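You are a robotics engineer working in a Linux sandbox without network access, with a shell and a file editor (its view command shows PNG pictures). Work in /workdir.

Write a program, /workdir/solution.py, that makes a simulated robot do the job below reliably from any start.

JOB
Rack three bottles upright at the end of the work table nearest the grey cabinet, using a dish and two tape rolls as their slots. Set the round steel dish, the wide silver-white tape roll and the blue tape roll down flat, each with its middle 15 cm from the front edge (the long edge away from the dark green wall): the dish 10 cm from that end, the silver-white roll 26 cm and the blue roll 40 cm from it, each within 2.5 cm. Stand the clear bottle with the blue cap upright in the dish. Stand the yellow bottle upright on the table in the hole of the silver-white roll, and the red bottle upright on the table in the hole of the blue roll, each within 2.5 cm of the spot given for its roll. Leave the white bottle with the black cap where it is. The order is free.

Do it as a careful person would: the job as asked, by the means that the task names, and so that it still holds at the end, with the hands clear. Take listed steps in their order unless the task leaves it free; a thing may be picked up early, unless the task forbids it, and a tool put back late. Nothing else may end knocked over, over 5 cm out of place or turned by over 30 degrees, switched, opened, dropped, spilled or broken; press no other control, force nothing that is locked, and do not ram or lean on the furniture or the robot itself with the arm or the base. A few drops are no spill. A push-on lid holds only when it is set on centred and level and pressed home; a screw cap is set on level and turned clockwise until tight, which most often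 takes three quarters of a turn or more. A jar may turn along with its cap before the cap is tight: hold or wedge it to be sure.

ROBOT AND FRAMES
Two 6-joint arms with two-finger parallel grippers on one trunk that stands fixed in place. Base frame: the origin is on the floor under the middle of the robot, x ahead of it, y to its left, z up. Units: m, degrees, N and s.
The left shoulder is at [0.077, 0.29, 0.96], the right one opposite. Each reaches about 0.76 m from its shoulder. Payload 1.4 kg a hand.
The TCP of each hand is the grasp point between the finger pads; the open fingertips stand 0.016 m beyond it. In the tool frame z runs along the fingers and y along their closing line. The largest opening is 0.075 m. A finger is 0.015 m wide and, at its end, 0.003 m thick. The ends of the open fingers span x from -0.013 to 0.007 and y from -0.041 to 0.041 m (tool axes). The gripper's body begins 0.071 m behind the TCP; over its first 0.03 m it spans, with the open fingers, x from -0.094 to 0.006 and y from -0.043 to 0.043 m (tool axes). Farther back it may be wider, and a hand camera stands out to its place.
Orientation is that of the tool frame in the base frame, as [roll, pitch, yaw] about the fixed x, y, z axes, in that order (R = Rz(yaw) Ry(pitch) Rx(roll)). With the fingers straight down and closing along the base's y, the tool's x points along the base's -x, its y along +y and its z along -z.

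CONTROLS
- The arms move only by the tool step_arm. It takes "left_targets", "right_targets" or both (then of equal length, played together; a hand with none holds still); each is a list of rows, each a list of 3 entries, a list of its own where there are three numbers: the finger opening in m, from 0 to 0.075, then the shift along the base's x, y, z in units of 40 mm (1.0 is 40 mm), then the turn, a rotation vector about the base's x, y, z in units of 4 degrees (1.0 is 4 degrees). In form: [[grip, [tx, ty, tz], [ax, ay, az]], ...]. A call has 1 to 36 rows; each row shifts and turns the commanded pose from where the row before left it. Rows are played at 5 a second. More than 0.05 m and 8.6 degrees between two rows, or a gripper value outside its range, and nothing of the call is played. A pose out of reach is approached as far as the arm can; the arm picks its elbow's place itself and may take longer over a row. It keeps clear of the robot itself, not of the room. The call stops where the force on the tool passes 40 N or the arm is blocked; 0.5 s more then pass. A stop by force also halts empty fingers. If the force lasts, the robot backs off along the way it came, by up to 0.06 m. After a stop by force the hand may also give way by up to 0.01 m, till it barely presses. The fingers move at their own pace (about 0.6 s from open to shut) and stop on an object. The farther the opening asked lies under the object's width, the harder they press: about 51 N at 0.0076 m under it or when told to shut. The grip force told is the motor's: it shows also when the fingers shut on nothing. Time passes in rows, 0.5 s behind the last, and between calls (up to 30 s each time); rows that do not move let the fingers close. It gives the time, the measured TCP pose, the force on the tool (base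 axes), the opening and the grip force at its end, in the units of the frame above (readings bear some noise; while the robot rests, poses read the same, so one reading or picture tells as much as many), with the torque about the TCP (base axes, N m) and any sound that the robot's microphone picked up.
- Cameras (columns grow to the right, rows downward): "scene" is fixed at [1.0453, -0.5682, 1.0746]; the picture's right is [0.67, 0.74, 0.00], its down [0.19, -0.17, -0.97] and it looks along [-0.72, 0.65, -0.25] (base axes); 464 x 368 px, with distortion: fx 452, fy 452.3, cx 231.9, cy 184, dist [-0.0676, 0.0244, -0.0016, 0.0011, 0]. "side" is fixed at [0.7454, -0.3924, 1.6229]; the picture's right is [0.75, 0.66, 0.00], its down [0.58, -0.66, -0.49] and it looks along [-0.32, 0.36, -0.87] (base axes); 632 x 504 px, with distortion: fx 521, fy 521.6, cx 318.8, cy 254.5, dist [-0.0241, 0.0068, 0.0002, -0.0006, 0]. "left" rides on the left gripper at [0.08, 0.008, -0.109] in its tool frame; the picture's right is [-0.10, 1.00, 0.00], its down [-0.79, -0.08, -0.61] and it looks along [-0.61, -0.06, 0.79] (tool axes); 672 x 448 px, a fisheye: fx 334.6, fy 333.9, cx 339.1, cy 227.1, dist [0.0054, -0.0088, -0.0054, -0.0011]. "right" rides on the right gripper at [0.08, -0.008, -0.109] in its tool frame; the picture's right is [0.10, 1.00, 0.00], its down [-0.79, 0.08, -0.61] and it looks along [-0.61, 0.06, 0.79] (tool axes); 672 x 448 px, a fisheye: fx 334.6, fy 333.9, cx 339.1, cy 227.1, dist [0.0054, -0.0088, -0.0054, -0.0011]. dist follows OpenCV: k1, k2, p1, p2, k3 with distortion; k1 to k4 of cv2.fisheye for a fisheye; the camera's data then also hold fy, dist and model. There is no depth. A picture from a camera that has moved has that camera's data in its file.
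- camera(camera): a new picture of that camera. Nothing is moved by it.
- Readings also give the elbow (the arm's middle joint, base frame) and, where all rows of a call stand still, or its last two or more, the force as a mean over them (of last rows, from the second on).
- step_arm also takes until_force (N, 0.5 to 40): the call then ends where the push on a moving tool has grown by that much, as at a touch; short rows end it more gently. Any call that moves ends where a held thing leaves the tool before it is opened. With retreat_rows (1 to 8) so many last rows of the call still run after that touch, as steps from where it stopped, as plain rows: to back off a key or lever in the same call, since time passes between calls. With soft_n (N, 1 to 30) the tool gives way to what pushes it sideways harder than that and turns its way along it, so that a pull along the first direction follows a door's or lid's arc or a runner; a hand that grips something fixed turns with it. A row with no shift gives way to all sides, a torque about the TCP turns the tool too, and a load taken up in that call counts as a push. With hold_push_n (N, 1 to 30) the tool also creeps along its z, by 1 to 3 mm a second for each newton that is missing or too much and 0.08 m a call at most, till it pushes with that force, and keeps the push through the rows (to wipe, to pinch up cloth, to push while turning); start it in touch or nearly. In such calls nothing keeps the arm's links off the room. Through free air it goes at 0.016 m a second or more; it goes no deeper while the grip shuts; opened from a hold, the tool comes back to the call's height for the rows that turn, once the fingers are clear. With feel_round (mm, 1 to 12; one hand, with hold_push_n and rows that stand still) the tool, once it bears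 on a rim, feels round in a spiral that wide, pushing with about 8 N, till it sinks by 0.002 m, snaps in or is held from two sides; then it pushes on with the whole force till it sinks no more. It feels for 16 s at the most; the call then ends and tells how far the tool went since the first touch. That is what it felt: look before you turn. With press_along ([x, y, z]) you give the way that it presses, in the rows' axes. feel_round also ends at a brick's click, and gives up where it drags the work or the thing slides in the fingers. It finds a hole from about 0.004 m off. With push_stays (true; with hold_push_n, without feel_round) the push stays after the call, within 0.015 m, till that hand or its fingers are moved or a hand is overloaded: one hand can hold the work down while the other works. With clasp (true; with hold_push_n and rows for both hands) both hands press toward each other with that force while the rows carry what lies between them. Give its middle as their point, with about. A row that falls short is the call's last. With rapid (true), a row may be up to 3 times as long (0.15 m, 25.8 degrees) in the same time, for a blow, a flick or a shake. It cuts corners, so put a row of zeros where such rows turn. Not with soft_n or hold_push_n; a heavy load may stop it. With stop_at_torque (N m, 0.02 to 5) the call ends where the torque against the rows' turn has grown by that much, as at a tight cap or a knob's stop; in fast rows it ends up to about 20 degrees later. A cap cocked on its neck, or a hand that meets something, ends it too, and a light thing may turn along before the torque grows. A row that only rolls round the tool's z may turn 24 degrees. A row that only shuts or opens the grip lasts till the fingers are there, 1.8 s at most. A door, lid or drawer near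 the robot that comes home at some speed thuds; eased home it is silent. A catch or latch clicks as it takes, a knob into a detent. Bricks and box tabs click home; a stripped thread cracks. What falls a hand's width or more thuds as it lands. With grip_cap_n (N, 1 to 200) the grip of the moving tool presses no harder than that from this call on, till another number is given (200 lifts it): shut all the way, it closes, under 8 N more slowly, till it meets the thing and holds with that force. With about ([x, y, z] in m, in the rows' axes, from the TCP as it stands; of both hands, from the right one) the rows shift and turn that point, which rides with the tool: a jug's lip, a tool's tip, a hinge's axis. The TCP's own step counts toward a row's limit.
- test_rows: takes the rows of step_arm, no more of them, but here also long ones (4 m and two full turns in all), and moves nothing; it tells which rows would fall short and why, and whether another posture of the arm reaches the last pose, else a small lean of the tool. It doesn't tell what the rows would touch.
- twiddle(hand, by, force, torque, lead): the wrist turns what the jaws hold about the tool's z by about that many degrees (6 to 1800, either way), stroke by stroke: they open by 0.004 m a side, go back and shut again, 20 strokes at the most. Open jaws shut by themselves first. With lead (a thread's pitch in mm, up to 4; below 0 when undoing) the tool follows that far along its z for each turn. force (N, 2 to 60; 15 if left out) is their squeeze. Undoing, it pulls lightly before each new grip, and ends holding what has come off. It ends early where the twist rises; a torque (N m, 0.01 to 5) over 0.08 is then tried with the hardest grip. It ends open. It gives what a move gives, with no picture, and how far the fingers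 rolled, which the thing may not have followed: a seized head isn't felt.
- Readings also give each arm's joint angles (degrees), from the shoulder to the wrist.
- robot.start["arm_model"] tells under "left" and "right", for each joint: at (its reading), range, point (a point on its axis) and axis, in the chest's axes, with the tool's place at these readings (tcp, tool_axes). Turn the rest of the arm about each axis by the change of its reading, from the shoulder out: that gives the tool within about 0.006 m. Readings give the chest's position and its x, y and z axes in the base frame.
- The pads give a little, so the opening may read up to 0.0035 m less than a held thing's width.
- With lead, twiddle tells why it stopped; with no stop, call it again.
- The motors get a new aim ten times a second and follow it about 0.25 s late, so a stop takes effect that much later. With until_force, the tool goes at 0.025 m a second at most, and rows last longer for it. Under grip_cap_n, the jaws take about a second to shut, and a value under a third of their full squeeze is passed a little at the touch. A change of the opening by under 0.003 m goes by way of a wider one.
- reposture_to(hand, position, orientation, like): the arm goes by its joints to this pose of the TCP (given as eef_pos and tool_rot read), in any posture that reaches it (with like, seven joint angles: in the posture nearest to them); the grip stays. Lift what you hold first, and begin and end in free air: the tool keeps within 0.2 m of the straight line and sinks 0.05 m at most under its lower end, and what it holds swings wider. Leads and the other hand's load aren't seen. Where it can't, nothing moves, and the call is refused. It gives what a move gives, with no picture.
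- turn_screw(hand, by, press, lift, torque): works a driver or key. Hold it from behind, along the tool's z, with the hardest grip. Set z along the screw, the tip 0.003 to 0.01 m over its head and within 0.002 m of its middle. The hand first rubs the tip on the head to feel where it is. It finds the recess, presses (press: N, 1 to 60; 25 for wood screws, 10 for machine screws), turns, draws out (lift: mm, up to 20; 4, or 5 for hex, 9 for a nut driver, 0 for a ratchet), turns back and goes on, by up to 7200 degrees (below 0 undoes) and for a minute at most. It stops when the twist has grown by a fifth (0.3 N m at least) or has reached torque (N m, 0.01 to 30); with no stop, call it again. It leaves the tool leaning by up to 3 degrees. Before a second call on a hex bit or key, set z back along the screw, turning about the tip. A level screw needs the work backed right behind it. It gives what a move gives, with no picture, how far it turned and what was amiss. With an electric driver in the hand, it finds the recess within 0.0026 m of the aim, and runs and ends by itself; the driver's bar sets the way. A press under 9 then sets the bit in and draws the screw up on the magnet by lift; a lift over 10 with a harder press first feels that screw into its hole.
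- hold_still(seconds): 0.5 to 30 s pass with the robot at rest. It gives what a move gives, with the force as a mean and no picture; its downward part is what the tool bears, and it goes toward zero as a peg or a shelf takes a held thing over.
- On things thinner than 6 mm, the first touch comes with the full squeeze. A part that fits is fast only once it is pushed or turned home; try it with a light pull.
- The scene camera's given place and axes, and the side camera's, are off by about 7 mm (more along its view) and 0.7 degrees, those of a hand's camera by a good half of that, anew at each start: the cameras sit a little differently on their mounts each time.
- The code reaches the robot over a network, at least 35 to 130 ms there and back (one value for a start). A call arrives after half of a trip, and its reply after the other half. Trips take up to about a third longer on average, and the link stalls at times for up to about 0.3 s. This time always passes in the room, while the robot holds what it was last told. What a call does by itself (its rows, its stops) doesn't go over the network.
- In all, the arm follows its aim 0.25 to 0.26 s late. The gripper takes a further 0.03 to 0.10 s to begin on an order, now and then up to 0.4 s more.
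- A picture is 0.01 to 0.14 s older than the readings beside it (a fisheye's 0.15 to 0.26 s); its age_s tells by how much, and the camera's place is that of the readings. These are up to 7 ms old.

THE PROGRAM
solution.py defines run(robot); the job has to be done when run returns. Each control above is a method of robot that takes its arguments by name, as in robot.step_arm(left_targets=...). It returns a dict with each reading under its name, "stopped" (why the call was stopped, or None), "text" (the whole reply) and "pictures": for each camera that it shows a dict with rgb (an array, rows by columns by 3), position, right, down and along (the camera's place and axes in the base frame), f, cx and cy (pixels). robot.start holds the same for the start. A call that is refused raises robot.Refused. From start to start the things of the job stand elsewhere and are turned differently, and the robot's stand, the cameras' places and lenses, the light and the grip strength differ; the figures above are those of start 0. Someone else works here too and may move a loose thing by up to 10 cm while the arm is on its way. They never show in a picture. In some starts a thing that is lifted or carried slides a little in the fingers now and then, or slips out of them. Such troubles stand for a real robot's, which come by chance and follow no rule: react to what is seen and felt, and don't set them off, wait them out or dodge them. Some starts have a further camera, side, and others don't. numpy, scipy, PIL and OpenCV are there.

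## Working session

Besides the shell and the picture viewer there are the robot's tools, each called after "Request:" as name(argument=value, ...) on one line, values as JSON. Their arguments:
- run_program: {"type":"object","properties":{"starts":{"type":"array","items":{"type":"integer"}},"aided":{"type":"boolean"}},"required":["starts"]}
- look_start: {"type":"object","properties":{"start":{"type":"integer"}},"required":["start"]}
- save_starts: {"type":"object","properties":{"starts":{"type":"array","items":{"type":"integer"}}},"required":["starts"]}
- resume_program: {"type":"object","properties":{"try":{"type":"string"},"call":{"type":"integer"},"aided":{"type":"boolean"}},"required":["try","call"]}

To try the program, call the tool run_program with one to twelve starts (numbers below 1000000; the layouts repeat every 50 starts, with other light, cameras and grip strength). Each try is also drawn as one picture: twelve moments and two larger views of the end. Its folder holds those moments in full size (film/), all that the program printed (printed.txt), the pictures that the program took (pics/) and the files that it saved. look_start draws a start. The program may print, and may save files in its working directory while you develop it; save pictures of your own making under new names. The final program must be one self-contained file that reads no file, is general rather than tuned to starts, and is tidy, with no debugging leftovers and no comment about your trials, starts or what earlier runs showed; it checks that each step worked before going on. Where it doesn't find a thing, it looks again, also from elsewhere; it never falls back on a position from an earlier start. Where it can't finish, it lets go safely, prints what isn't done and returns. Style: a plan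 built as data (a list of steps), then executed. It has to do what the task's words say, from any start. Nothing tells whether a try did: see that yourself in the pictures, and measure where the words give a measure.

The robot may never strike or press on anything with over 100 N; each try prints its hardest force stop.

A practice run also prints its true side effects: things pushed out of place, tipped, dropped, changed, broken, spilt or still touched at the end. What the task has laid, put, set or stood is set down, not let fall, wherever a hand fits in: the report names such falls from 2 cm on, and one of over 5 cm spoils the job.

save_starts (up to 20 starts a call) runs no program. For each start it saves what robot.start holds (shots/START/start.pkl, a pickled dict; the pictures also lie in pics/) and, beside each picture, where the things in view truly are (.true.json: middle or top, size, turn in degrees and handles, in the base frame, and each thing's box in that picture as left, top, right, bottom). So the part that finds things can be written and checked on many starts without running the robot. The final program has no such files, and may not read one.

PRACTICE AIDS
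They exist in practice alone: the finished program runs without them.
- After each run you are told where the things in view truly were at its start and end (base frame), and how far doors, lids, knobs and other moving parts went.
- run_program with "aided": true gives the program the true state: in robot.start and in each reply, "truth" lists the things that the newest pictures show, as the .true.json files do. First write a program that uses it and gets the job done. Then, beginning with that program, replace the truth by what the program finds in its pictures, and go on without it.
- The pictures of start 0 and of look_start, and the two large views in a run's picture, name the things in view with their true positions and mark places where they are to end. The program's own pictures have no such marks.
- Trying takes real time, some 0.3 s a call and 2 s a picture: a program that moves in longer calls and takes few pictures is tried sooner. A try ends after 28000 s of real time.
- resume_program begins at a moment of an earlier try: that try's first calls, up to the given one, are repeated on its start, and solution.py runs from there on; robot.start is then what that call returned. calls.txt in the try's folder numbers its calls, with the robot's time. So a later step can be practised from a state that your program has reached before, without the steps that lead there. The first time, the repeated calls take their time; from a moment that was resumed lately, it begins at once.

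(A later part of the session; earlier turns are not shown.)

```bash
cd /workdir; ls; ls src dev; cat dev/build.sh; wc -l src/*.py; cat src/e_do.py
```

```text
dev
pics
runs
shots
solution.py
src
start0
dev:
build.sh
cam0.py
common.py
core.py
dbg.py
fake.py
free.py
mont.py
mounts.pkl
off.py
p1.py
p2.py
p3.py
p4.py
p5.py
poses.pkl
rec.py
reg.py
replay.py
rt.py
sab.py
show.py
sub.py
sum.py
t1.py
t2.py
t3.py
t4.py
t5.py
t6.py
zoom.py

src:
a_head.py
b_arm.py
c_see.py
d_plan.py
e_do.py
#!/bin/bash
cd /workdir
cat src/a_head.py src/b_arm.py src/c_see.py src/d_plan.py src/e_do.py > solution.py
[ "$1" = final ] || cat dev/rec.py >> solution.py
python3 -m py_compile solution.py && rm -rf __pycache__; wc -l solution.py
  257 src/a_head.py
  105 src/b_arm.py
  625 src/c_see.py
  257 src/d_plan.py
  351 src/e_do.py
 1595 total


# ---------------------------------------------------------------- ways through the air

CRUISE = TABLE_HEIGHT + 0.24
CLIMBS = np.array([0, 0.012, 0.025, 0.04, 0.06, 0.08, 0.1, 0.125, 0.15, 0.175, 0.2, 0.23])
BERTH = 0.03    # room to keep from all things on the way


def lookout(x, y, heading):
    return frame(turn(heading * DEG * Z) @ turn(-12 * DEG * Y) @ FINGERS_DOWN, (x, y, CRUISE + 0.02))


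PARKED = {"left": lookout(0.24, 0.51, 45), "right": lookout(0.24, -0.51, -45)}
LOOKOUTS = [("left", lookout(0.31, 0.27, 0)), ("right", lookout(0.31, -0.18, 0)), ("left", lookout(0.33, 0.06, -10)),
            ("right", lookout(0.42, -0.3, 35)), ("left", lookout(0.44, 0.25, -55)), ("right", lookout(0.44, -0.05, 60))]


def lookout_before(tool):
    """A lookout from which the hand sees where it is going."""
    heading = np.arctan2(-tool[0, 1], tool[1, 1])
    return lookout(tool[0, 3] - 0.05 * np.cos(heading), tool[1, 3] - 0.05 * np.sin(heading), heading / DEG)


def straight(start, goal, count=8):
    part = np.linspace(0, 1, count)[:, None]
    return frame(turn(part * turn_between(start, goal)) @ start[:3, :3],
                 start[:3, 3] + part * (goal[:3, 3] - start[:3, 3]))


def arches(arm, start, goal, lowest):
    """Many rows of tool poses that go up, across and down to a goal, of various heights and bulges."""
    spin = np.diff(arm.solve(arm.reach(np.array([start, goal]))), axis=0)[0] @ arm.axes[:, 2] * Z
    rest = turn_between(start, turn(-spin) @ goal[:3, :3])
    part = np.r_[np.zeros(5), np.linspace(0, 1, 25), np.ones(5)][:, None]
    rise = np.r_[np.arange(5) / 5, np.ones(25), np.arange(5)[::-1] / 5][:, None]
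    line = start[:3, 3] + part * (goal[:3, 3] - start[:3, 3])
    sideways = np.cross(Z, line[-1] - line[0])
    bulges = [0 * line] + [size * sideways * np.sin(np.pi * skewed)
                           for size in (-0.4, -0.28, -0.18, -0.09, 0.09, 0.18, 0.28, 0.4)
                           for skewed in (part, part ** 2, (1 - part) ** 2)]
    levels = max(lowest, line[:, 2].min()) + CLIMBS
    return frame(turn(part * spin) @ turn(part * rest) @ start[:3, :3],
                 [line + bulge + rise * np.maximum(level - line[:, 2:], 0) * Z
                  for level in levels[(levels < CRUISE + 0.17) | (CLIMBS == 0)] for bulge in bulges])


def peril(scene, name, poses):
    """Cost of holding a thing at these poses: high up, by the table's edge or over other things."""
    across, _, height = np.moveaxis(local(scene.pose["table"], poses[..., :3, 3]), -1, 0)
    gaps = {other: apart(poses, at) - SHAPES[other].radius for other, at in scene.layout().items()}
    beneath = sum(SHAPES[other].height * ramp(gap - SHAPES[name].radius, 0.07, -0.03) for other, gap in gaps.items())
    return 3 * height + 5 * ramp(across, 0.07, -0.02) + 6 * beneath


def route(scene, hand, goal, lowest):
    """Tool poses that lead to a goal: within reach, well clear of all things, short and low."""
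    arm, start, load = scene.arms[hand], scene.tool(hand), scene.load(hand)
    ways = arches(arm, start, goal, lowest)
    tools, balls = arm.reach(ways), gripper_balls(max(arm.gap, arm.grip))
    slack = arm.slack(tools)
    costs = (norm(np.diff(ways[..., :3, 3], axis=1), axis=-1).sum(-1)
             + 10 * ramp(slack.min(-1), -9 * DEG, -15 * DEG) + 0.3 * ramp(slack, 4 * DEG, -8 * DEG).mean(-1)
             + norm(tools - ways, axis=(-1, -2)).max(-1) * (0.5 if load else 0.1))
    if load:
        shell = carry(scene.pose[load], SHAPES[load].shell)
        balls = np.vstack([balls, np.c_[shell, np.full(len(shell), 0.003)]])
        costs += peril(scene, load, ways @ scene.pose[load]).mean(-1)
    if "table" in scene.pose:
        costs += straying(tools, balls, scene.pose["table"]).max(-1)
    room = np.minimum(clearance(tools, balls, scene.layout()), altitude(tools, balls) + 0.01)
    wanted = np.minimum(room[:, :1] + 0.4 * apart(ways, start), room[:, -1:] + 0.4 * apart(ways, goal))
    lack, squeeze = (np.maximum(np.minimum(wanted, berth) - room, 0) for berth in (BERTH, 0.012))
    best = (costs + 30 * lack.mean(-1) + 30 * lack.max(-1) + 500 * squeeze.max(-1)).argmin()
    if squeeze[best, 5:-5].max() > 0.011:
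        raise Upset(f"the {hand} hand has no clear way")
    return tools[best]


# ---------------------------------------------------------------- doing

class Worker:
    """Moves the arms through the steps of a plan and checks what comes of each."""

    def __init__(self, robot):
        self.robot = robot
        self.arms = {hand: Arm(hand, robot.start) for hand in HANDS}
        self.scene = Scene(self.arms, robot.start["pictures"])
        self.bare_support = 0.0    # the upward force read by an empty hand that has come down in free air
        self.fixed_cameras = [camera for camera in robot.start["pictures"] if camera not in HANDS]
        for camera in (*self.fixed_cameras, *HANDS):
            self.scene.observe(camera, robot.start["pictures"][camera])

    # -- moving

    def play(self, hand, rows, **options):
        """Play rows of (shift, turn) as far as the arm can follow them, then let it come to rest."""
        rows = [[self.arms[hand].grip, (step / 0.04).tolist(), (twist / (4 * DEG)).tolist()]
                for step, twist in [*rows, *np.zeros((3, 2, 3))]]
        for first in range(0, len(rows), 36):
            reply = self.robot.step_arm(**{hand + "_targets": rows[first:first + 36]}, **options)
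            for arm in self.arms.values():
                arm.read(reply)
            if reply["stopped"] or any("out of reach" in key for key in reply):
                self.arms[hand].lag = np.zeros(6)
                break
        if reply["stopped"]:
            raise Upset(f"the {hand} arm {reply['stopped']}")

    def follow(self, hand, poses, pace, **options):
        """Go through true tool poses at pace (m a row), starting and ending gently."""
        arm = self.arms[hand]
        joints = np.vstack([arm.joints, arm.aim(arm.reach(poses[1:]))])
        tools = arm.tool(joints)
        lengths = np.maximum(norm(np.diff(tools[:, :3, 3], axis=0), axis=1),
                             0.3 * norm(turn_between(tools[:-1], tools[1:]), axis=1))
        progress = np.r_[0, np.cumsum(lengths + 1e-9)]
        count = int(progress[-1] / pace) + 3
        speed = np.minimum(np.minimum(np.arange(count) + 1, count - np.arange(count)), 3)
        marks = np.r_[0, np.cumsum(speed)] / speed.sum() * progress[-1]
        aims = arm.lead(np.transpose([np.interp(marks, progress, joint) for joint in joints.T]))
        self.play(hand, zip(np.diff(aims[:, :3, 3], axis=0), turn_between(aims[:-1], aims[1:])), **options)

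    def height_over(self, hand, pose):
        return self.scene.tool(hand)[2, 3] - pose[2, 3]

    def travel(self, hand, goal, lowest=TABLE_HEIGHT):
        for _ in range(3):
            self.follow(hand, route(self.scene, hand, goal, lowest), 0.02 if self.scene.load(hand) else 0.03)
            if max(apart(self.scene.tool(hand), goal), abs(self.height_over(hand, goal))) < 0.03:
                return
        raise Upset(f"the {hand} hand does not get where it is sent")

    def slide(self, hand, goal, **options):
        self.follow(hand, straight(self.scene.tool(hand), goal), 0.012, **options)

    def centre(self, hand, goal, tolerance):
        """Go level to above a pose, again and again while the soft joints lag behind."""
        for _ in range(3):
            here = self.scene.tool(hand)
            if apart(here, goal) > tolerance or norm(turn_between(here, goal)) > 2.5 * DEG:
                self.slide(hand, shift(self.height_over(hand, goal) * Z) @ goal)
            if apart(self.scene.tool(hand), goal) < tolerance:
                return
        if apart(self.scene.tool(hand), goal) > tolerance + 0.006:
            raise Upset(f"the {hand} hand does not get over its mark")

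    def sink(self, hand, goal, tolerance):
        for _ in range(3):
            if self.height_over(hand, goal) < tolerance:
                return
            self.slide(hand, goal, until_force=25)
            if self.arms[hand].support > 7:
                break
        if self.height_over(hand, goal) > tolerance + 0.005:
            raise Upset(f"the {hand} hand does not get down")

    def touch_down(self, hand, goal):
        """Lower a load by small steps until the table has taken its weight over."""
        self.sink(hand, goal, 0.004)
        for _ in range(6):
            if self.arms[hand].support > self.bare_support + 0.8:
                break
            self.slide(hand, shift(-0.003 * Z) @ self.scene.tool(hand))

    def rise(self, hand, height):
        goal = shift(height * Z) @ self.scene.tool(hand)
        for _ in range(3):
            if self.height_over(hand, goal) < 0:
                self.slide(hand, shift(0.012 * Z) @ goal)

    def park(self, hand):
        if apart(self.scene.tool(hand), PARKED[hand]) > 0.05:
            self.travel(hand, PARKED[hand], CRUISE)

    def bring(self, hand, goal, opening):
        """Take an empty hand over the table, with the other one out of its way."""
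        self.park(HANDS[hand == "left"])
        self.arms[hand].grip = opening
        self.travel(hand, goal, CRUISE)

    def set_grip(self, hand, opening):
        self.arms[hand].grip = opening
        self.play(hand, [])

    def let_go(self, hand, opening):
        """Open by degrees, so that neither finger drags the thing along."""
        name, gap = self.scene.load(hand), self.arms[hand].gap
        if name:
            self.scene.release(name)
        for width in (gap + 0.004, gap + 0.01, opening):
            self.set_grip(hand, min(width, WIDE_OPEN))

    # -- looking

    def look(self, *cameras):
        for camera in cameras:
            self.scene.observe(camera, self.robot.camera(camera=camera)["pictures"][camera])

    def survey(self):
        """Look over the table, and from more and more places while something is not found."""
        for hand, pose in LOOKOUTS:
            self.bring(hand, pose, WIDE_OPEN)
            self.look(*self.fixed_cameras, hand)
            if self.scene.table_votes > 1 and not self.scene.missing:
                return
        if "table" not in self.scene.pose:
            raise Upset("the corner of the table is not to be seen")

    def expect(self, name, pose, tolerance):
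        """The last picture has to show the thing at this pose."""
        seen = self.scene.place(name)
        turned = norm(seen[:3, 2] - pose[:3, 2]) > 12 * DEG
        if self.scene.sightings[name].match < Scene.DOUBTED or apart(seen, pose) > tolerance or turned:
            raise Upset(f"the {name} is not seen where it was expected")

    def expect_room(self, name, tool, opening):
        others = {other: pose for other, pose in self.scene.layout().items() if other != name}
        if clearance(tool, gripper_balls(opening), others) < LEAST_CLEARANCE / 2:
            raise Upset(f"there is no room for the hand beside the {name}")

    def holds(self, hand):
        return self.arms[hand].grip == 0 and self.arms[hand].gap > 0.001

    def clear_of(self, name):
        """The height of the grasp point at which the fingers are clear over a thing."""
        return carry(self.scene.place(name), SHAPES[name].shell)[:, 2].max() + 0.04

    # -- one step

    def pick(self, name, hand, grasp):
        scene, arm, planned = self.scene, self.arms[hand], self.scene.place(name)

        def target(height=0.0):
            return shift(height * Z) @ scene.place(name) @ grasp.tool

        def look_again():
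            self.look(hand)
            self.expect(name, planned, 0.02)
            self.expect_room(name, target(), grasp.opening)

        self.bring(hand, lookout_before(target()), grasp.opening)
        look_again()
        self.travel(hand, target(self.clear_of(name) - target()[2, 3]))
        look_again()
        self.centre(hand, target(), min(0.005, (grasp.opening - grasp.width) / 4))
        self.sink(hand, target(0.006), 0.012)
        look_again()
        self.sink(hand, target(), 0.002)
        self.bare_support = np.clip(arm.support, 1.2, 2.5)
        self.centre(hand, target(), 0.003)
        self.set_grip(hand, 0.0)
        width = arm.gap
        if not self.holds(hand) or abs(width - grasp.width) > 0.008:
            self.let_go(hand, grasp.opening)
            raise Upset(f"the fingers did not get hold of the {name}")
        scene.take(name, hand)
        gripped = inv(scene.pose[name])
        self.rise(hand, 0.012)
        self.look("scene", hand)
        slid = self.height_over(hand, scene.place(name) @ gripped) > 0.0065 or arm.gap < width - 0.0008
        if slid or not self.holds(hand) or scene.sightings[name].match < Scene.GONE:
            raise Upset(f"the {name} does not sit well in the fingers")

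    def place(self, name, hand, spot):
        scene, slot = self.scene, slot_at(name, spot)
        opening = min(self.arms[hand].gap + 0.034, WIDE_OPEN)
        spin = SPINS[setting_down(scene, hand, spot, opening).argmin()]

        def destination():
            return scene.standing(name, scene.pose[slot][:2, 3]) if slot else pose_at(scene, name, spot)

        def target(height=0.0):
            return shift(height * Z) @ destination() @ spin @ inv(scene.pose[name])

        def check():
            if not self.holds(hand):
                raise Upset(f"the {name} has slipped out")
            if slot in scene.missing or not vacant(name, spot, spots_of(scene)):
                raise Upset(f"the place for the {name} is not ready")
            self.expect_room(name, target(), opening)

        check()
        self.travel(hand, target(0.03 + (SHAPES[slot].height - SHAPES[slot].floor if slot else 0)))
        self.look(hand)
        check()
        self.centre(hand, target(), 0.005)
        self.sink(hand, target(0.012), 0.012)
        self.look(hand)
        check()
        self.centre(hand, target(), 0.004)
        self.touch_down(hand, target())
        self.let_go(hand, opening)
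        self.look(hand)
        self.rise(hand, self.clear_of(name) - scene.tool(hand)[2, 3])
        self.look(hand)
        self.expect(name, destination(), leeway(name))

    def do(self, step):
        missing = set(self.scene.missing)
        self.pick(step.thing, step.hand, step.grasp)
        self.place(step.thing, step.hand, step.spot)
        for name in self.scene.missing - missing:
            raise Upset(f"the {name} is no longer where it was")

    def clear_hands(self):
        """Set down what a hand still holds, and raise the hands from the table."""
        for hand in HANDS:
            name = self.scene.load(hand)
            if name and self.holds(hand):
                self.look(hand)
                self.place(name, hand, refuge(self.scene, hand))
            elif name:
                self.scene.lose(name)
            self.rise(hand, CRUISE - 0.03 - self.scene.tool(hand)[2, 3])

    def give_up(self):
        """Lower what a hand holds until it rests on whatever is under it, let go and draw back."""
        for hand, arm in self.arms.items():
            for _ in range(30 if self.holds(hand) else 0):
                if arm.support < 5:
                    self.slide(hand, shift(-0.01 * Z) @ self.scene.tool(hand))
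            self.let_go(hand, arm.gap + 0.02)
            self.rise(hand, CRUISE - self.scene.tool(hand)[2, 3])


ROUNDS = 16


def run(robot):
    worker, failures = Worker(robot), []
    for _ in range(ROUNDS):
        step = None
        try:
            worker.clear_hands()
            worker.survey()
            plan = make_plan(worker.scene, failures)
            if not plan:
                break
            for step in plan:
                worker.do(step)
        except (Upset, robot.Refused) as upset:
            print("Planning again:", upset)
            failures += [step] if step else []
    else:
        for ending in (worker.clear_hands, worker.give_up):
            with suppress(Upset, robot.Refused):
                ending()
    spots = spots_of(worker.scene)
    left = unfinished({name: spots[name] for name in worker.scene.known() if name in spots})
    print("Not done: " + ", ".join(left) if left else "All three bottles are racked.")
```

```bash
cd /workdir; cat src/a_head.py src/b_arm.py
```

```text
"""Rack three bottles in a dish and two tape rolls at the cabinet end of the work table.

Seeing:   outlines of the things, the table and the fingers are fitted to every picture; one
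          Kalman filter holds their places together with the errors of cameras and joints.
Planning: the job is a list of Steps (thing, hand, spot), ordered for reach and clearance.
Doing:    every stage of a step is checked by eye or by feel; after a surprise the hand is
          made safe, the table is surveyed and the rest of the list is planned again.
"""
import itertools
from collections import namedtuple
from contextlib import suppress
from functools import cache

import cv2
import numpy as np
from numpy.linalg import inv, norm
from scipy.spatial.transform import Rotation

DEG = np.pi / 180
X, Y, Z = np.eye(3)
FINGERS_DOWN = np.diag([-1.0, 1.0, -1.0])
HANDS = ("left", "right")
WIDE_OPEN = 0.075

TABLE_HEIGHT = 0.76
TABLE_BOARD = 0.03
FROM_FRONT = 0.15
FROM_END = {"dish": 0.10, "silver roll": 0.26, "blue roll": 0.40}
SLOT_OF = {"clear bottle": "dish", "yellow bottle": "silver roll", "red bottle": "blue roll"}
JOB = (*FROM_END, *SLOT_OF)


class Upset(Exception):
    """Something is not as the running step expects it."""


# ---------------------------------------------------------------- geometry

def unit(v):
    return v / (norm(v, axis=-1, keepdims=True) + 1e-12)


def ramp(value, zero, one):
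    return np.clip((value - zero) / (one - zero), 0, 1)


def xyz(x, y, z):
    return np.stack(np.broadcast_arrays(x, y, z), -1).astype(float)


def turn(vector):
    """Rotation matrices of rotation vectors."""
    vector = np.array(vector, float)
    return Rotation.from_rotvec(vector.reshape(-1, 3)).as_matrix().reshape(vector.shape + (3,))


def turn_between(a, b):
    """Rotation vectors, in base axes, that take poses a to poses b."""
    return Rotation.from_matrix(b[..., :3, :3] @ np.swapaxes(a[..., :3, :3], -1, -2)).as_rotvec()


def frame(axes, origin):
    axes, origin = np.asarray(axes, float), np.asarray(origin, float)
    pose = np.zeros(np.broadcast_shapes(axes.shape[:-2], origin.shape[:-1]) + (4, 4))
    pose[..., :3, :3], pose[..., :3, 3], pose[..., 3, 3] = axes, origin, 1
    return pose


def shift(vector):
    return frame(np.eye(3), vector)


def swing(vector, pivot):
    """The motion that turns by a rotation vector about a point."""
    return frame(turn(vector), pivot) @ shift(-np.asarray(pivot))


def frame_of_axes(axes, origin):
    return frame(Rotation.from_matrix(np.transpose(axes)).as_matrix(), origin)


def rotate(pose, vectors):
    return vectors @ np.swapaxes(pose[..., :3, :3], -1, -2)


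def carry(pose, points):
    return rotate(pose, points) + pose[..., None, :3, 3]


def local(pose, point):
    """A point in the frames of poses."""
    return np.einsum("...ji,...j->...i", pose[..., :3, :3], point - pose[..., :3, 3])


def apart(a, b):
    """Level distance between the origins of two poses."""
    return norm(a[..., :2, 3] - b[..., :2, 3], axis=-1)


def upright(pose):
    return pose[2, 2] > np.cos(7 * DEG)


def circle(count):
    angle = np.arange(count) * 2 * np.pi / count
    return xyz(np.cos(angle), np.sin(angle), 0)


def along_line(corners, spacing):
    """Points on a polyline and its direction at each."""
    points, directions = [], []
    for a, b in zip(np.array(corners, float), np.array(corners, float)[1:]):
        count = max(2, int(norm(b - a) / spacing))
        points += [a + (b - a) * (k + 0.5) / count for k in range(count)]
        directions += [unit(b - a)] * count
    return np.array(points), np.array(directions)


# ---------------------------------------------------------------- what the things look like

GREY, DARK, BLUE, YELLOW, RED = range(5)
SPACING = 0.005


class Shape:
    """A solid of revolution that stands on its origin.

    profile: (radius, height) up its outside; rings: radii of further edges on its top;
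    paint: (radius, height, rise of the normal in degrees, colour) of bands on its surface;
    hole, floor: radius and height of the hollow that takes a bottle.
    """

    def __init__(self, profile, paint, rings=(), hole=0.0, floor=0.0):
        self.profile = np.array(profile)
        self.radius, self.height = self.profile.max(0)
        self.hole, self.floor, self.middle = hole, floor, self.height / 2 * Z
        steps = np.diff(self.profile, axis=0)
        normals = np.vstack([[0, -1], unit(steps[:, ::-1] * [1, -1]), [0, 1]])
        corners = [(r, z, a, b) for (r, z), a, b in zip(profile, normals, normals[1:]) if b[1] > a[1]]
        corners += [(r, self.height, normals[-1], normals[-1]) for r in rings]
        self.rim, self.rim_way, self.below, self.above = np.swapaxes(
            [(r * e + z * Z, np.cross(Z, e), a[0] * e + a[1] * Z, b[0] * e + b[1] * Z)
             for r, z, a, b in corners for e in circle(max(20, int(2 * np.pi * r / SPACING)))], 0, 1)
        self.flank = np.array(
            [(*point, *way, side) for a, b in zip(profile, profile[1:]) if b[1] - a[1] > SPACING
             for point, way in zip(*along_line([a, b], SPACING)) for side in (-1, 1)]).T
        self.spots = np.array([r * e + z * Z for r, z, _, _ in paint for e in circle(20)])
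        self.facing = np.array([np.cos(a * DEG) * e + np.sin(a * DEG) * Z
                                for _, _, a, _ in paint for e in circle(20)])
        self.colours = np.repeat([band[3] for band in paint], 20)
        self.shell = np.array([self.radius_at(z) * e + z * Z for e in circle(20 if hole else 8)
                               for z in np.linspace(0, self.height, 2 if hole else 5)])

    def radius_at(self, height):
        return np.interp(height, self.profile[:, 1], self.profile[:, 0])

    def outline(self, eye):
        """Edge points, their directions and whether they show, for eyes in the shape's frame."""
        sight = eye[..., None, :] - self.rim
        below, above = (sight * self.below).sum(-1) > 0, (sight * self.above).sum(-1) > 0
        rim_shows = np.where(self.rim[:, 2] >= self.height, below | above, below ^ above)
        r, z, dr, dz, side = self.flank
        cosine = (r + dr / dz * (eye[..., 2:] - z)) / (np.hypot(eye[..., :1], eye[..., 1:2]) + 1e-9)
        angle = np.arctan2(eye[..., 1:2], eye[..., :1]) + side * np.arccos(cosine.clip(-1, 1))
        c, s = np.cos(angle), np.sin(angle)
        return (np.concatenate([self.rim + 0 * sight, xyz(r * c, r * s, z)], -2),
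                np.concatenate([self.rim_way + 0 * sight, xyz(dr * c, dr * s, dz)], -2),
                np.concatenate([rim_shows, abs(cosine) < 1], -1))

    def spots_show(self, eye):
        return (unit(eye[..., None, :] - self.spots) * self.facing).sum(-1) > 0.25

    def hides(self, points, eye, margin):
        """Whether the shape, grown by margin, lies between the eye and each point."""
        sight, ball = eye - points, np.hypot(self.radius, self.height / 2) + 0.005
        nearest = ((self.middle - points) * sight).sum(-1, keepdims=True) / (sight * sight).sum(-1, keepdims=True)
        hidden = norm(points + nearest.clip(0, 1) * sight - self.middle, axis=-1) < ball
        points, sight, nearest = points[hidden], sight[hidden], nearest[hidden]
        span = ball / norm(sight, axis=1, keepdims=True)
        ends = ([self.profile[0, 1], self.height + max(margin, 0)] - points[:, 2:]) / (sight[:, 2:] + 1e-9)
        first, last = ends.clip(nearest - span, nearest + span).T
        part = np.linspace(first, last, 24)
        x, y, z = np.moveaxis(points + part[..., None] * sight, -1, 0)
        reach = np.hypot(x, y)
        inside = (reach < self.radius_at(z) + margin) & (reach >= self.hole - margin) & (part > 0.01)
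        hidden[hidden] = inside.any(0) & (first != last)
        return hidden

    def distance(self, points):
        """Rough distance of points from the shape, below zero inside it."""
        r, z = np.hypot(points[..., 0], points[..., 1]), points[..., 2]
        if self.hole:
            blocks = [(np.maximum(r - self.radius, self.hole - r), z - self.height)]
        else:
            blocks = [(r - radius, np.maximum(z - top, -z)) for radius, top in self.profile[[3, 4, -1]]]
        return np.min([np.where((a > 0) & (b > 0), np.hypot(a, b), np.maximum(a, b)) for a, b in blocks], 0)


def small_bottle(colour):
    profile = [(0.019, 0), (0.022, 0.003), (0.022, 0.094), (0.0212, 0.099), (0.018, 0.105),
               (0.012, 0.111), (0.012, 0.131)]
    paint = [(0.022, 0.012, 0, colour), (0.022, 0.083, 0, colour), (0.022, 0.091, 0, colour),
             (0.0195, 0.102, 30, colour), (0.012, 0.122, 0, DARK)]
    return Shape(profile, paint)


SHAPES = {
    "blue roll": Shape([(0.0562, 0), (0.0562, 0.0247)], rings=(0.038, 0.041), hole=0.038,
                       paint=[(0.046, 0.0247, 90, BLUE), (0.052, 0.0247, 90, BLUE), (0.0562, 0.014, 0, BLUE)]),
    "yellow bottle": small_bottle(YELLOW),
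    "red bottle": small_bottle(RED),
    "clear bottle": Shape([(0.0285, 0), (0.032, 0.004), (0.032, 0.108), (0.0302, 0.116), (0.0222, 0.132),
                           (0.0132, 0.148), (0.015, 0.152), (0.015, 0.171)],
                          paint=[(0.032, 0.04, 0, GREY), (0.032, 0.08, 0, GREY), (0.026, 0.124, 28, GREY),
                                 (0.015, 0.163, 0, BLUE), (0.009, 0.171, 90, BLUE)]),
    "white bottle": small_bottle(GREY),
    "silver roll": Shape([(0.0577, 0), (0.0577, 0.048)], rings=(0.0378,), hole=0.038,
                         paint=[(0.046, 0.048, 90, GREY), (0.053, 0.048, 90, GREY)]),
    "dish": Shape([(0.0635, 0.011), (0.0752, 0.041)], hole=0.064, floor=0.014,
                  paint=[(0.035, 0.041, 90, GREY), (0.06, 0.041, 90, GREY)]),
}

# Edges of the table in its own frame: origin at the corner, x across it, y off the cabinet end.
FRONT_EDGE = along_line([(0, -0.01, -0.001), (0, -1.0, -0.001)], 0.01)
FRONT_UNDERSIDE = along_line([(0, -0.01, -TABLE_BOARD), (0, -1.0, -TABLE_BOARD)], 0.01)
END_EDGE = along_line([(0.01, -0.0015, -0.001), (0.7, -0.0015, -0.001)], 0.008)

# A finger in the tool frame, y counted from its pad: the edges that its camera sees, and its hull.
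FINGER_EDGES = (
    [(0.007, 0.0036, 0.0084), (0.007, 0.0072, -0.012), (0.007, 0.0138, -0.0283),
     (0.007, 0.0211, -0.0456), (0.007, 0.0239, -0.0537)],
    [(-0.0147, 0.0007, 0.0074), (-0.0202, 0.0007, 0.0002), (-0.0396, 0.0007, -0.0303)],
    [(0.0067, 0.0008, 0.0149), (0.0067, 0.0014, 0.0149), (0.0067, 0.002, 0.0149)])
FINGER_HULL = np.array(
    [(0.007, 0, 0.016), (0.007, 0.003, 0.016), (-0.011, 0, 0.016), (-0.011, 0.003, 0.016),
     (0.007, 0.025, -0.054), (-0.058, 0, -0.054), (0.007, 0, -0.072), (0.007, 0.027, -0.072)])
PALM_HULL = np.array(list(itertools.product((-0.094, 0.008), (-0.05, 0.05), (-0.06, -0.13))))


def beside_pad(points, gap, side):
    return (np.array(points) + gap / 2 * Y) * [1, side, 1]


def gripper_balls(gap):
    """Balls (x, y, z, radius in the tool frame) that cover fingers, palm, camera and wrist."""
    finger = np.array(
        [(0.003, 0.001, 0.012, 0.004), (-0.008, 0.001, 0.012, 0.004), (0.002, 0.002, -0.001, 0.005),
         (-0.015, 0.002, -0.001, 0.005), (0, 0.004, -0.016, 0.007), (-0.022, 0.004, -0.016, 0.007),
         (-0.002, 0.008, -0.032, 0.01), (-0.03, 0.008, -0.032, 0.01), (-0.004, 0.013, -0.048, 0.012)]
        + [(x, 0.013, -0.06, 0.014) for x in (-0.004, -0.024, -0.044, -0.064, -0.084)])
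    rest = [(x, y, -0.072, 0.016) for x in (-0.008, -0.044, -0.08) for y in (-0.036, -0.012, 0.012, 0.036)]
    rest += [(0.088, 0, -0.12, 0.024), (0.055, 0, -0.12, 0.012), (0.03, 0, -0.12, 0.012),
             (0.005, 0, -0.12, 0.012), (-0.048, 0, -0.11, 0.04), (-0.044, 0, -0.19, 0.075)]
    fingers = [np.c_[beside_pad(finger[:, :3], gap, side), finger[:, 3]] for side in (-1, 1)]
    return np.vstack(fingers + [rest])


# ---------------------------------------------------------------- arms

class Arm:
    """Kinematics and latest readings of one arm."""

    MARGIN = np.array([4, 4, 16, 3, 4, 5]) * DEG
    FRICTION = np.array([0.2, 0.6, 0.4, 0.25, 0.3, 0.25]) * DEG    # how far a moving joint trails its aim

    def __init__(self, hand, start):
        model, real = start["arm_model"][hand], [0, 1, 3, 4, 5, 6]
        chest = np.array(start["chest position"])
        self.hand = hand
        self.zero = np.radians(model["at"])[real]
        self.low, self.high = np.radians(model["range"])[real].T
        self.points = np.array(model["point"])[real] + chest
        self.axes = unit(np.array(model["axis"])[real])
        self.home = frame_of_axes(model["tool_axes"], model["tcp"] + chest)

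        # Restate the chain pointing ahead, with the three wrist axes square to each other.
        square = np.array([0, 20, 80, 80, 90, 0]) * DEG
        links = self.links(square)
        self.points = carry(links, self.points[:, None])[:, 0]
        self.axes = rotate(links, self.axes[:, None])[:, 0]
        self.home, self.zero = links[-1] @ self.home, square
        self.wrist = self.points[5] + self.axes[5] * (self.axes[5] @ (self.points[4] - self.points[5]))
        self.low[2] = self.solve(frame(FINGERS_DOWN, 2 * X))[2]    # the stretched elbow
        self.bias, self.trim = np.zeros(6), np.eye(4)    # the tool truly is at trim @ tool(joints + bias)
        self.lag = np.zeros(6)                           # aims less the readings
        self.grip = WIDE_OPEN
        self.read(start)

    def read(self, reply):
        axes = Rotation.from_euler("xyz", reply[self.hand + "_tool_rot"], degrees=True).as_matrix()
        self.joints = self.solve(frame(axes, reply[self.hand + "_eef_pos"]))
        self.gap = reply[self.hand + "_finger_gap"]
        self.support = reply.get(self.hand + "_mean force", reply[self.hand + "_ft_force"])[2]

    def links(self, joints):
        """The motion of each link from where it is at the zero posture."""
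        motions = swing((joints - self.zero)[..., None] * self.axes, self.points)
        return np.array(list(itertools.accumulate(np.moveaxis(motions, -3, 0), np.matmul)))

    def tool(self, joints):
        return self.links(joints)[-1] @ self.home

    def solve(self, tool):
        """Joint angles for tool poses; the elbow ends stretched where a pose is too far."""
        def in_plane(point):
            return point[0] - self.points[0, 0] + 1j * point[2]

        wrist = carry(tool, local(self.home, self.wrist)[None])[..., 0, :] - self.points[0] * [1, 1, 0]
        heading = np.arctan2(wrist[..., 1], wrist[..., 0])
        basis = np.array([self.axes[3], self.axes[4], np.cross(self.axes[3], self.axes[4])])
        m = basis @ turn(-heading[..., None] * Z) @ tool[..., :3, :3] @ self.home[:3, :3].T @ basis.T
        pitch = np.arctan2(-m[..., 1, 2], m[..., 2, 2])
        sideways = np.arcsin(m[..., 0, 2].clip(-1, 1))
        roll = np.arctan2(-m[..., 0, 1], m[..., 0, 0]) * np.sign(basis[2] @ self.axes[5])
        shoulder, elbow, cuff = map(in_plane, self.points[1:4])
        upper, fore = elbow - shoulder, cuff - elbow
        span = (np.hypot(wrist[..., 0], wrist[..., 1]) + 1j * wrist[..., 2] - shoulder
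                - (in_plane(self.wrist) - cuff) * np.exp(-1j * pitch))
        cosine = (abs(span) ** 2 - abs(upper) ** 2 - abs(fore) ** 2) / (2 * abs(upper * fore))
        bend = np.angle(fore / upper) + np.arccos(np.clip(cosine, -1, 1))
        lean = np.angle((upper + fore * np.exp(-1j * bend)) / span)
        return self.zero + np.stack(
            [heading * np.sign(self.axes[0, 2]), lean, bend, pitch - lean - bend, sideways, roll], -1)

    def trim_for(self, offset):
        """The shift that makes up for offsets of the joints at the square posture, where positions read true."""
        return shift((self.home - self.tool(self.zero + offset))[:3, 3])

    def aim(self, tool):
        """The joint readings at true tool poses."""
        return self.solve(inv(self.trim) @ tool) - self.bias

    def slack(self, tool):
        """The least angle that any joint has left before its margin, as read or truly."""
        joints = np.array([self.aim(tool), self.solve(tool)])
        return (np.minimum(joints - self.low, self.high - joints) - self.MARGIN).min((0, -1))

    def misreading(self, tool):
        """How far the reading lies from true tool poses; where that is very far, the robot deems the arm blocked."""
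        return norm((self.tool(self.aim(tool)) - tool)[..., :3, 3], axis=-1)

    def reach(self, tool):
        """True tool poses, leaned outward about the grasp point as far as the arm needs."""
        outward = unit(np.cross(tool[..., :3, 3] - self.points[0], Z))
        low, high = self.low + 0.85 * self.MARGIN, self.high - self.MARGIN / 2
        for _ in range(16):
            joints = np.array([self.aim(tool), self.solve(tool)])
            lean = np.maximum(0.5 * (joints[..., 3] - high[3]), low[2] - joints[..., 2]).max(0).clip(0, 8 * DEG)
            if lean.max() < 0.1 * DEG:
                break
            tool = swing(lean[..., None] * outward, tool[..., :3, 3]) @ tool
        return self.tool(joints[1])

    def lead(self, joints):
        """Tool poses to aim at, so that the joints pass through these angles in spite of friction."""
        lags = [self.lag]
        for step in np.diff(joints, axis=0):
            self.lag = (self.lag + (4 * step).clip(-self.FRICTION, self.FRICTION)).clip(-self.FRICTION, self.FRICTION)
            lags.append(self.lag)
        return self.tool(joints + lags)
```

```bash
cd /workdir; sed -n 330,625p src/c_see.py
```

```text
                carry(seen, spots[spot_clear]), colours[spot_clear], len(points))

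    def flow(self, view, name, points, change):
        """How the pixels of a body's points move with the state: an array [point, 2, state]."""
        camera = self.place(view.camera, change)
        twists = (self.twists(name, self.holder.get(name, view.camera), change)
                  - self.twists(view.camera, self.holder[view.camera], change))
        slopes = (view.pixels(points[:, None] + 1e-5 * camera[:3, :3]) - view.pixels(points)[:, None]) / 1e-5
        slopes = np.swapaxes(slopes, 1, 2)
        return np.concatenate([slopes, np.cross(carry(camera, points)[:, None], slopes)], -1) @ twists.T

    # -- fitting

    def rough_fit(self, view, names, change, rounds):
        """Try random states within the filter's doubt and keep the one that suits the picture best."""
        values, vectors = np.linalg.eigh(self.covariance)
        root = vectors * np.sqrt(values.clip(0))
        for scale, radius in rounds:
            trials = scale * self.random.standard_normal((1500, self.size)) @ root.T
            trials[0] = 0
            score = np.zeros(len(trials))
            for name in names:
                points, directions, spots, colours, _ = self.drawing(view, name, change)
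                points, directions, spots, colours = points[::2], directions[::2], spots[::2], colours[::2]
                at, normals = view.strokes(points, directions)
                at = at + np.moveaxis(self.flow(view, name, points, change) @ trials.T, -1, 0)
                score += ((view.edge_near(at, normals, radius) - 0.4) * view.open_at(at)).sum(-1)
                at = view.pixels(spots) + np.moveaxis(self.flow(view, name, spots, change) @ trials.T, -1, 0)
                score += ((view.painted(at, colours) - 0.5) * view.open_at(at)).sum(-1)
            change = change + trials[score.argmax()]
        return change

    def fine_fit(self, view, names, change, reaches=(4, 3, 2, 1.5, 1, 1)):
        """Pull the outlines onto the picture's edges; gives the change of state and its covariance."""
        covariance = self.covariance
        for reach in reaches:
            rows = []
            for name in names:
                points, directions = self.drawing(view, name, change)[:2]
                at, normals = view.strokes(points, directions)
                free = view.open_at(at)
                if free.any():
                    offset, clear = view.snap(at[free], normals[free], reach)
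                    slopes = np.einsum("pi,pis->ps", normals[free], self.flow(view, name, points[free], change))
                    spacing = SPACING * view.lens["f"] / norm(points[free], axis=1)
                    rows.append((slopes, offset, clear * np.minimum(spacing / 20, 0.3)))
            if not rows:
                return 0 * change, self.covariance
            slopes, offset, trust = map(np.concatenate, zip(*rows))
            wanted = offset + slopes @ change
            for _ in range(3):
                weight = trust / reach ** 2 / (1 + ((wanted - slopes @ change) / reach) ** 2) ** 2
                information = slopes.T @ (slopes * weight[:, None])
                covariance = np.linalg.solve(np.eye(self.size) + self.covariance @ information, self.covariance)
                change = covariance @ (slopes.T @ (weight * wanted))
        return change, (covariance + covariance.T) / 2

    def best_fit(self, view, names, change, rounds):
        """Fit from the present belief and, as long as that is not plainly right, from rough searches too."""
        best, top = change, -1
        for start, enough in ((change, 0.78), (None, 0.65), (None, 0.6), (None, 0)):
            fit = self.fine_fit(view, names, self.rough_fit(view, names, change, rounds) if start is None else start)[0]
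            value = merit(self.judge(view, name, fit) for name in names)
            if value > top:
                best, top = fit, value
            if top > enough or not names:
                break
        return best

    def fit_alone(self, view, name, change, rounds):
        """Fit one body while all else stays as it is."""
        before, own = (self.pose, self.error, self.covariance), np.zeros(self.size)
        own[self.part[name]] = 1
        self.commit(change * (1 - own), self.covariance * np.outer(own, own))
        change = change * (1 - own) + self.best_fit(view, [name], 0 * change, rounds)
        self.pose, self.error, covariance = before
        self.commit(0 * change, covariance)
        return change

    def judge(self, view, name, change):
        points, directions, spots, colours, count = self.drawing(view, name, change)
        at, normals = view.strokes(points, directions)
        free = view.open_at(at)
        if free.sum() < 12:
            return Sighting(0.0, 0.0)
        offset, clear = view.snap(at[free], normals[free], 1)
        allowed = 0.9 + 0.0004 * view.lens["f"] / norm(points[free], axis=1)
        hits = (abs(offset) < allowed) & (clear > 0.3)
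        telling = hits | ~view.burnt[view.index(at[free])]
        at = view.pixels(spots)
        paint = max(self.paint_match(view, at, colours, view.open_at(at), 1.0), 0.3)
        return Sighting(telling.sum() / count, mean_where(hits, telling) * paint)

    @staticmethod
    def paint_match(view, at, colours, shows, benefit):
        """How well the worst of a thing's colours shows; one out of sight or lost in glare counts as benefit."""
        painted, worst = view.painted(at, colours), 1.0
        telling = np.maximum(painted, 1 - view.glare[view.index(at)])
        for colour in set(colours):
            chosen = shows & (colours == colour)
            share = ((painted * chosen).sum(-1) + 2 * benefit) / ((telling * chosen).sum(-1) + 2)
            worst = np.minimum(worst, ramp(share, -0.6 if colour == DARK else 0.05, 0.65))
        return worst

    # -- finding

    def likeness(self, view, name, poses, change, radius):
        """How much the picture looks like the thing at each of these poses; far from its last place counts less."""
        shape, camera = SHAPES[name], self.place(view.camera, change)
        eye, seen = camera[:3, 3], inv(camera) @ poses
        near = 1 - 0.25 * ramp(apart(poses, self.place(name)), 0.13, 0.3) if name in self.pose else 1
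        at = view.pixels(carry(seen, shape.spots))
        shows = shape.spots_show(local(poses, eye)) & view.open_at(at)
        if radius is None:
            return near * self.paint_match(view, at, shape.colours, shows, 0.2)
        others = {other: self.place(other, change) for other in self.known() if other != name}
        shows &= self.unhidden(name, carry(poses, shape.spots), eye, others)
        paint = self.paint_match(view, at, shape.colours, shows, 0.2)
        points, directions, faces = (part[:, ::2] for part in shape.outline(local(poses, eye)))
        at, normals = view.strokes(carry(seen, points)[faces], rotate(seen, directions)[faces])
        clear = view.open_at(at) & self.unhidden(name, carry(poses, points)[faces], eye, others)
        edges = np.zeros(faces.shape)
        edges[faces] = np.where(clear, view.edge_near(at, normals, radius), 0.3)
        return near * paint * mean_where(edges, faces)

    def search_standing(self, view, name, change):
        """The upright pose on the table at which the picture looks most like the thing."""
        step = 0.008
        spots = np.stack(np.meshgrid(np.arange(0.2, 0.8, step), np.arange(-0.65, 0.65, step)), -1).reshape(-1, 2)
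        poses = self.standing(name, spots)
        if "table" in self.pose:
            across, off_end, _ = local(self.pose["table"], poses[:, :3, 3]).T
            poses = poses[(across > 0) & (across < 0.4) & (off_end < 0)]
        paint = self.likeness(view, name, poses, change, None)
        poses = poses[np.argsort(-paint)[:min(3000, (paint > 0.35).sum())]]
        if not len(poses):
            return None
        nudges = np.array(list(itertools.product((-1, -0.5, 0, 0.5, 1), repeat=2)))
        for radius, keep in zip((8, 3) if view.camera in HANDS else (3, 1), (30, 4)):
            best = poses[np.argsort(-self.likeness(view, name, poses, change, radius))[:keep]]
            step /= 2
            poses = self.standing(name, (best[:, None, :2, 3] + step * nudges).reshape(-1, 2))
        return poses[self.likeness(view, name, poses, change, 1).argmax()]

    def search_toppled(self, view, name, change):
        """The leaning or lying pose, near its last place, at which the picture looks most like the thing."""
        count, most = 24000, 60 * DEG if SHAPES[name].hole else 150 * DEG
        scatter = self.random.normal(size=(count, 2)) * self.random.uniform(0.01, 0.2, (count, 1))
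        guesses = np.c_[self.pose[name][:2, 3] + scatter,
                        self.random.uniform((0, 8 * DEG, -0.3), (2 * np.pi, most, 1.2), (count, 3))]
        guesses[:, 3] = np.minimum(guesses[:, 3], 90 * DEG)
        wide, narrow = (8, 3) if view.camera in HANDS else (3, 1)
        for radius, keep in ((None, 3000), (wide, 48)):
            scores = self.likeness(view, name, self.toppled(name, guesses), change, radius)
            guesses = guesses[np.argsort(-scores)[:keep]]
        spread = np.array([0.008, 0.008, 10 * DEG, 8 * DEG, 0.3])
        for scale, radius in ((1, wide), (0.6, narrow), (0.4, narrow), (0.25, 1), (0.15, 1)):
            nudges = scale * spread * self.random.normal(size=(len(guesses), 1200 // len(guesses), 5))
            nudges[:, 0] = 0
            trials = guesses[:, None] + nudges
            scores = self.likeness(view, name, self.toppled(name, trials.reshape(-1, 5)), change, radius)
            scores = scores.reshape(len(guesses), -1)
            better = np.argsort(-scores.max(1))[:len(guesses) // 2]
            guesses = trials[better, scores.argmax(1)[better]]
        pose = self.toppled(name, guesses[0])
        return None if upright(pose) else pose

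    def find(self, view, name, change):
        """Search the picture for a thing that is missing or does not show well where it is believed to be."""
        share = self.sightings[name].share
        searches = [(self.search_standing, self.FOUND)] + [(self.search_toppled, 0.6)] * (name in self.strayed)
        for search, needed in searches:
            pose = search(view, name, change) if self.sightings[name].match < self.SURE else None
            if pose is not None:
                if name not in self.missing and apart(pose, self.pose[name]) > 0.15:
                    needed = 0.68
                change = self.try_at(view, name, pose, change, max(needed, self.sightings[name].match + 0.12))
        if share > 0.5 and self.sightings[name].match < self.GONE:
            self.lose(name)
        return change

    def try_at(self, view, name, pose, change, needed):
        """Believe the thing to be at this pose if the picture bears that out."""
        before = dict(self.pose), dict(self.holder), set(self.missing), self.covariance
        self.covariance = 0 * self.covariance
        self.lay(name, pose, 0.01)
        change = change.copy()
        change[self.part[name]] = 0
        self.covariance = before[3].copy()
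        self.lay(name, pose, 0.03)
        sighting = self.judge(view, name, change)
        if sighting.match > 0.2:
            names = [other for other in self.known() if other == name or self.sightings[other].match > self.GONE]
            fitted = self.fine_fit(view, names + ["table"] * ("table" in self.pose), change, (2, 1.5, 1))[0]
            sighting = self.judge(view, name, fitted)
            if sighting.share > 0.4 and sighting.match > needed:
                self.sightings[name] = sighting
                return fitted
        self.pose, self.holder, self.missing, self.covariance = before
        return change

    def table_corner(self, view, change):
        """Look outward from the things for the two lines where the table's wood ends; far views don't count."""
        camera = self.place(view.camera, change)
        places = {name: self.place(name, change) for name in self.known()}

        def pixels(points):
            return view.pixels(carry(inv(camera), points))

        def warmth(points):
            return view.warmth[view.index(pixels(points))]

        x, y, _ = np.transpose([pose[:3, 3] for pose in places.values()])
        corner = xyz(x.min(), y.max(), TABLE_HEIGHT)
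        wood = np.median(warmth(corner + xyz(*np.meshgrid(np.linspace(0, 0.2, 9), np.linspace(-0.3, 0.1, 15)), 0)))
        for outward, lengthwise, span, far in ((Y, X, (0.0, 0.3), 0.5), (-X, Y, (-0.6, -0.02), 0.2)):
            distances = np.arange(0.01, far, 0.002)
            lines = corner + distances[:, None, None] * outward + np.linspace(*span, 50)[:, None] * lengthwise
            beside = np.array([lines + distance * outward for distance in (-0.012, 0.02, 0.09)])
            shows = (view.open_at(pixels(beside)) & self.unhidden("table", beside, camera[:3, 3], places))[:2].all(0)
            within, beyond = warmth(beside[0]), warmth(beside[1:]).max(0)
            votes = (view.edge_near(*view.strokes(carry(inv(camera), lines), rotate(inv(camera), lengthwise)), 3)
                     * ramp(within - beyond, 0, 0.2) * ramp(within / wood, 0.5, 0.8))
            score = mean_where(votes, shows) * (shows.sum(-1) >= 15)
            if score.max() < 0.3:
                return None
            first = np.argmax(score > 0.7 * score.max())
            corner = corner + distances[first + score[first:first + 20].argmax()] * outward
        return shift(corner) if apart(shift(corner), camera) < 0.48 else None

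    def find_table(self, view, change):
        """Let the picture vote on the table's corner; a belief that is outvoted gives way."""
        corner = self.table_corner(view, change)
        if corner is not None and self.table_votes:
            self.table_votes += 1 if apart(corner, self.pose["table"]) < 0.035 else -1
        if corner is not None and not self.table_votes:
            self.put("table", corner, np.diag([0.02, 0.01, 0, 0, 0, DEG]))
            self.table_votes = 1
            return self.fit_alone(view, "table", change, ((1.0, 3), (0.3, 1)))
        return change

    def calibrate(self, view):
        """Find how a hand's camera sits on its mount from the outline of the fingers."""
        view.cover([], 0)
        change = self.rough_fit(view, ["fingers"], np.zeros(self.size), ((1.3, 8), (0.6, 3), (0.25, 3)))
        change, covariance = self.fine_fit(view, ["fingers"], change)
        if self.judge(view, "fingers", change).match > 0.7:
            self.commit(change, covariance)
            self.calibrated.add(view.camera)

    def observe(self, camera, picture):
        """Take in one picture; afterwards sightings tells what it showed of each thing."""
        view = View(camera, picture)
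        self.sightings = {name: Sighting(0.0, 0.0) for name in (*SHAPES, "table")}
        rounds = ((1.0, 8), (0.5, 3), (0.25, 3))
        if camera in HANDS:
            arm = self.arms[camera]
            arm.joints = arm.solve(camera_pose(picture) @ inv(self.mount[camera]))
            self.error[camera, "play"] *= 0.6
            self.loosen((camera, "play"), 0.8 * np.diag(self.PLAY), keep=0.6)
            self.commit(np.zeros(self.size), self.covariance)
            if camera not in self.calibrated:
                self.calibrate(view)
            if camera not in self.oriented:
                rounds = ((1.6, 8), (1.0, 8), (0.5, 8), (0.25, 3), (0.12, 3))
        self.cover_robot(view)
        load = self.load(camera)
        resting = [name for name in self.known() if not self.holder[name]]
        for name in resting:
            self.loosen(name, np.diag([0.001, 0.001, 0, 0, 0, 0]))

        names = resting + ["table"] * ("table" in self.pose)
        change = self.best_fit(view, names, np.zeros(self.size), rounds)
        if load:
            self.loosen(load, self.sway(load, 0.004, 3 * DEG))
            change = self.fit_alone(view, load, change, ((2.0, 8), *rounds))
        for name in names + [load] * bool(load):
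            self.sightings[name] = self.judge(view, name, change)

        anchored = camera not in HANDS or not names or any(self.sightings[n].match > self.FOUND for n in names)
        for name in list(SHAPES) * (2 if self.missing - self.strayed else 1) if anchored else ():
            share, match = self.sightings[name]
            enough = self.SURE if name in self.strayed else self.DOUBTED
            if name in self.missing or (name in resting and share > 0.2 and match < enough):
                change = self.find(view, name, change)
        if self.table_votes < 2 and camera in HANDS and anchored and len(self.known()) > 2:
            change = self.find_table(view, change)

        names = [name for name in self.known() if self.sightings[name].match > self.GONE]
        names += ["table"] * ("table" in self.pose)
        change, covariance = self.fine_fit(view, names, change, (3, 2, 1.5, 1, 1))
        for name in names:
            self.sightings[name] = self.judge(view, name, change)
        if merit(self.sightings[name] for name in names) > self.FOUND:
            self.commit(change, covariance)
            self.oriented.add(camera)
```

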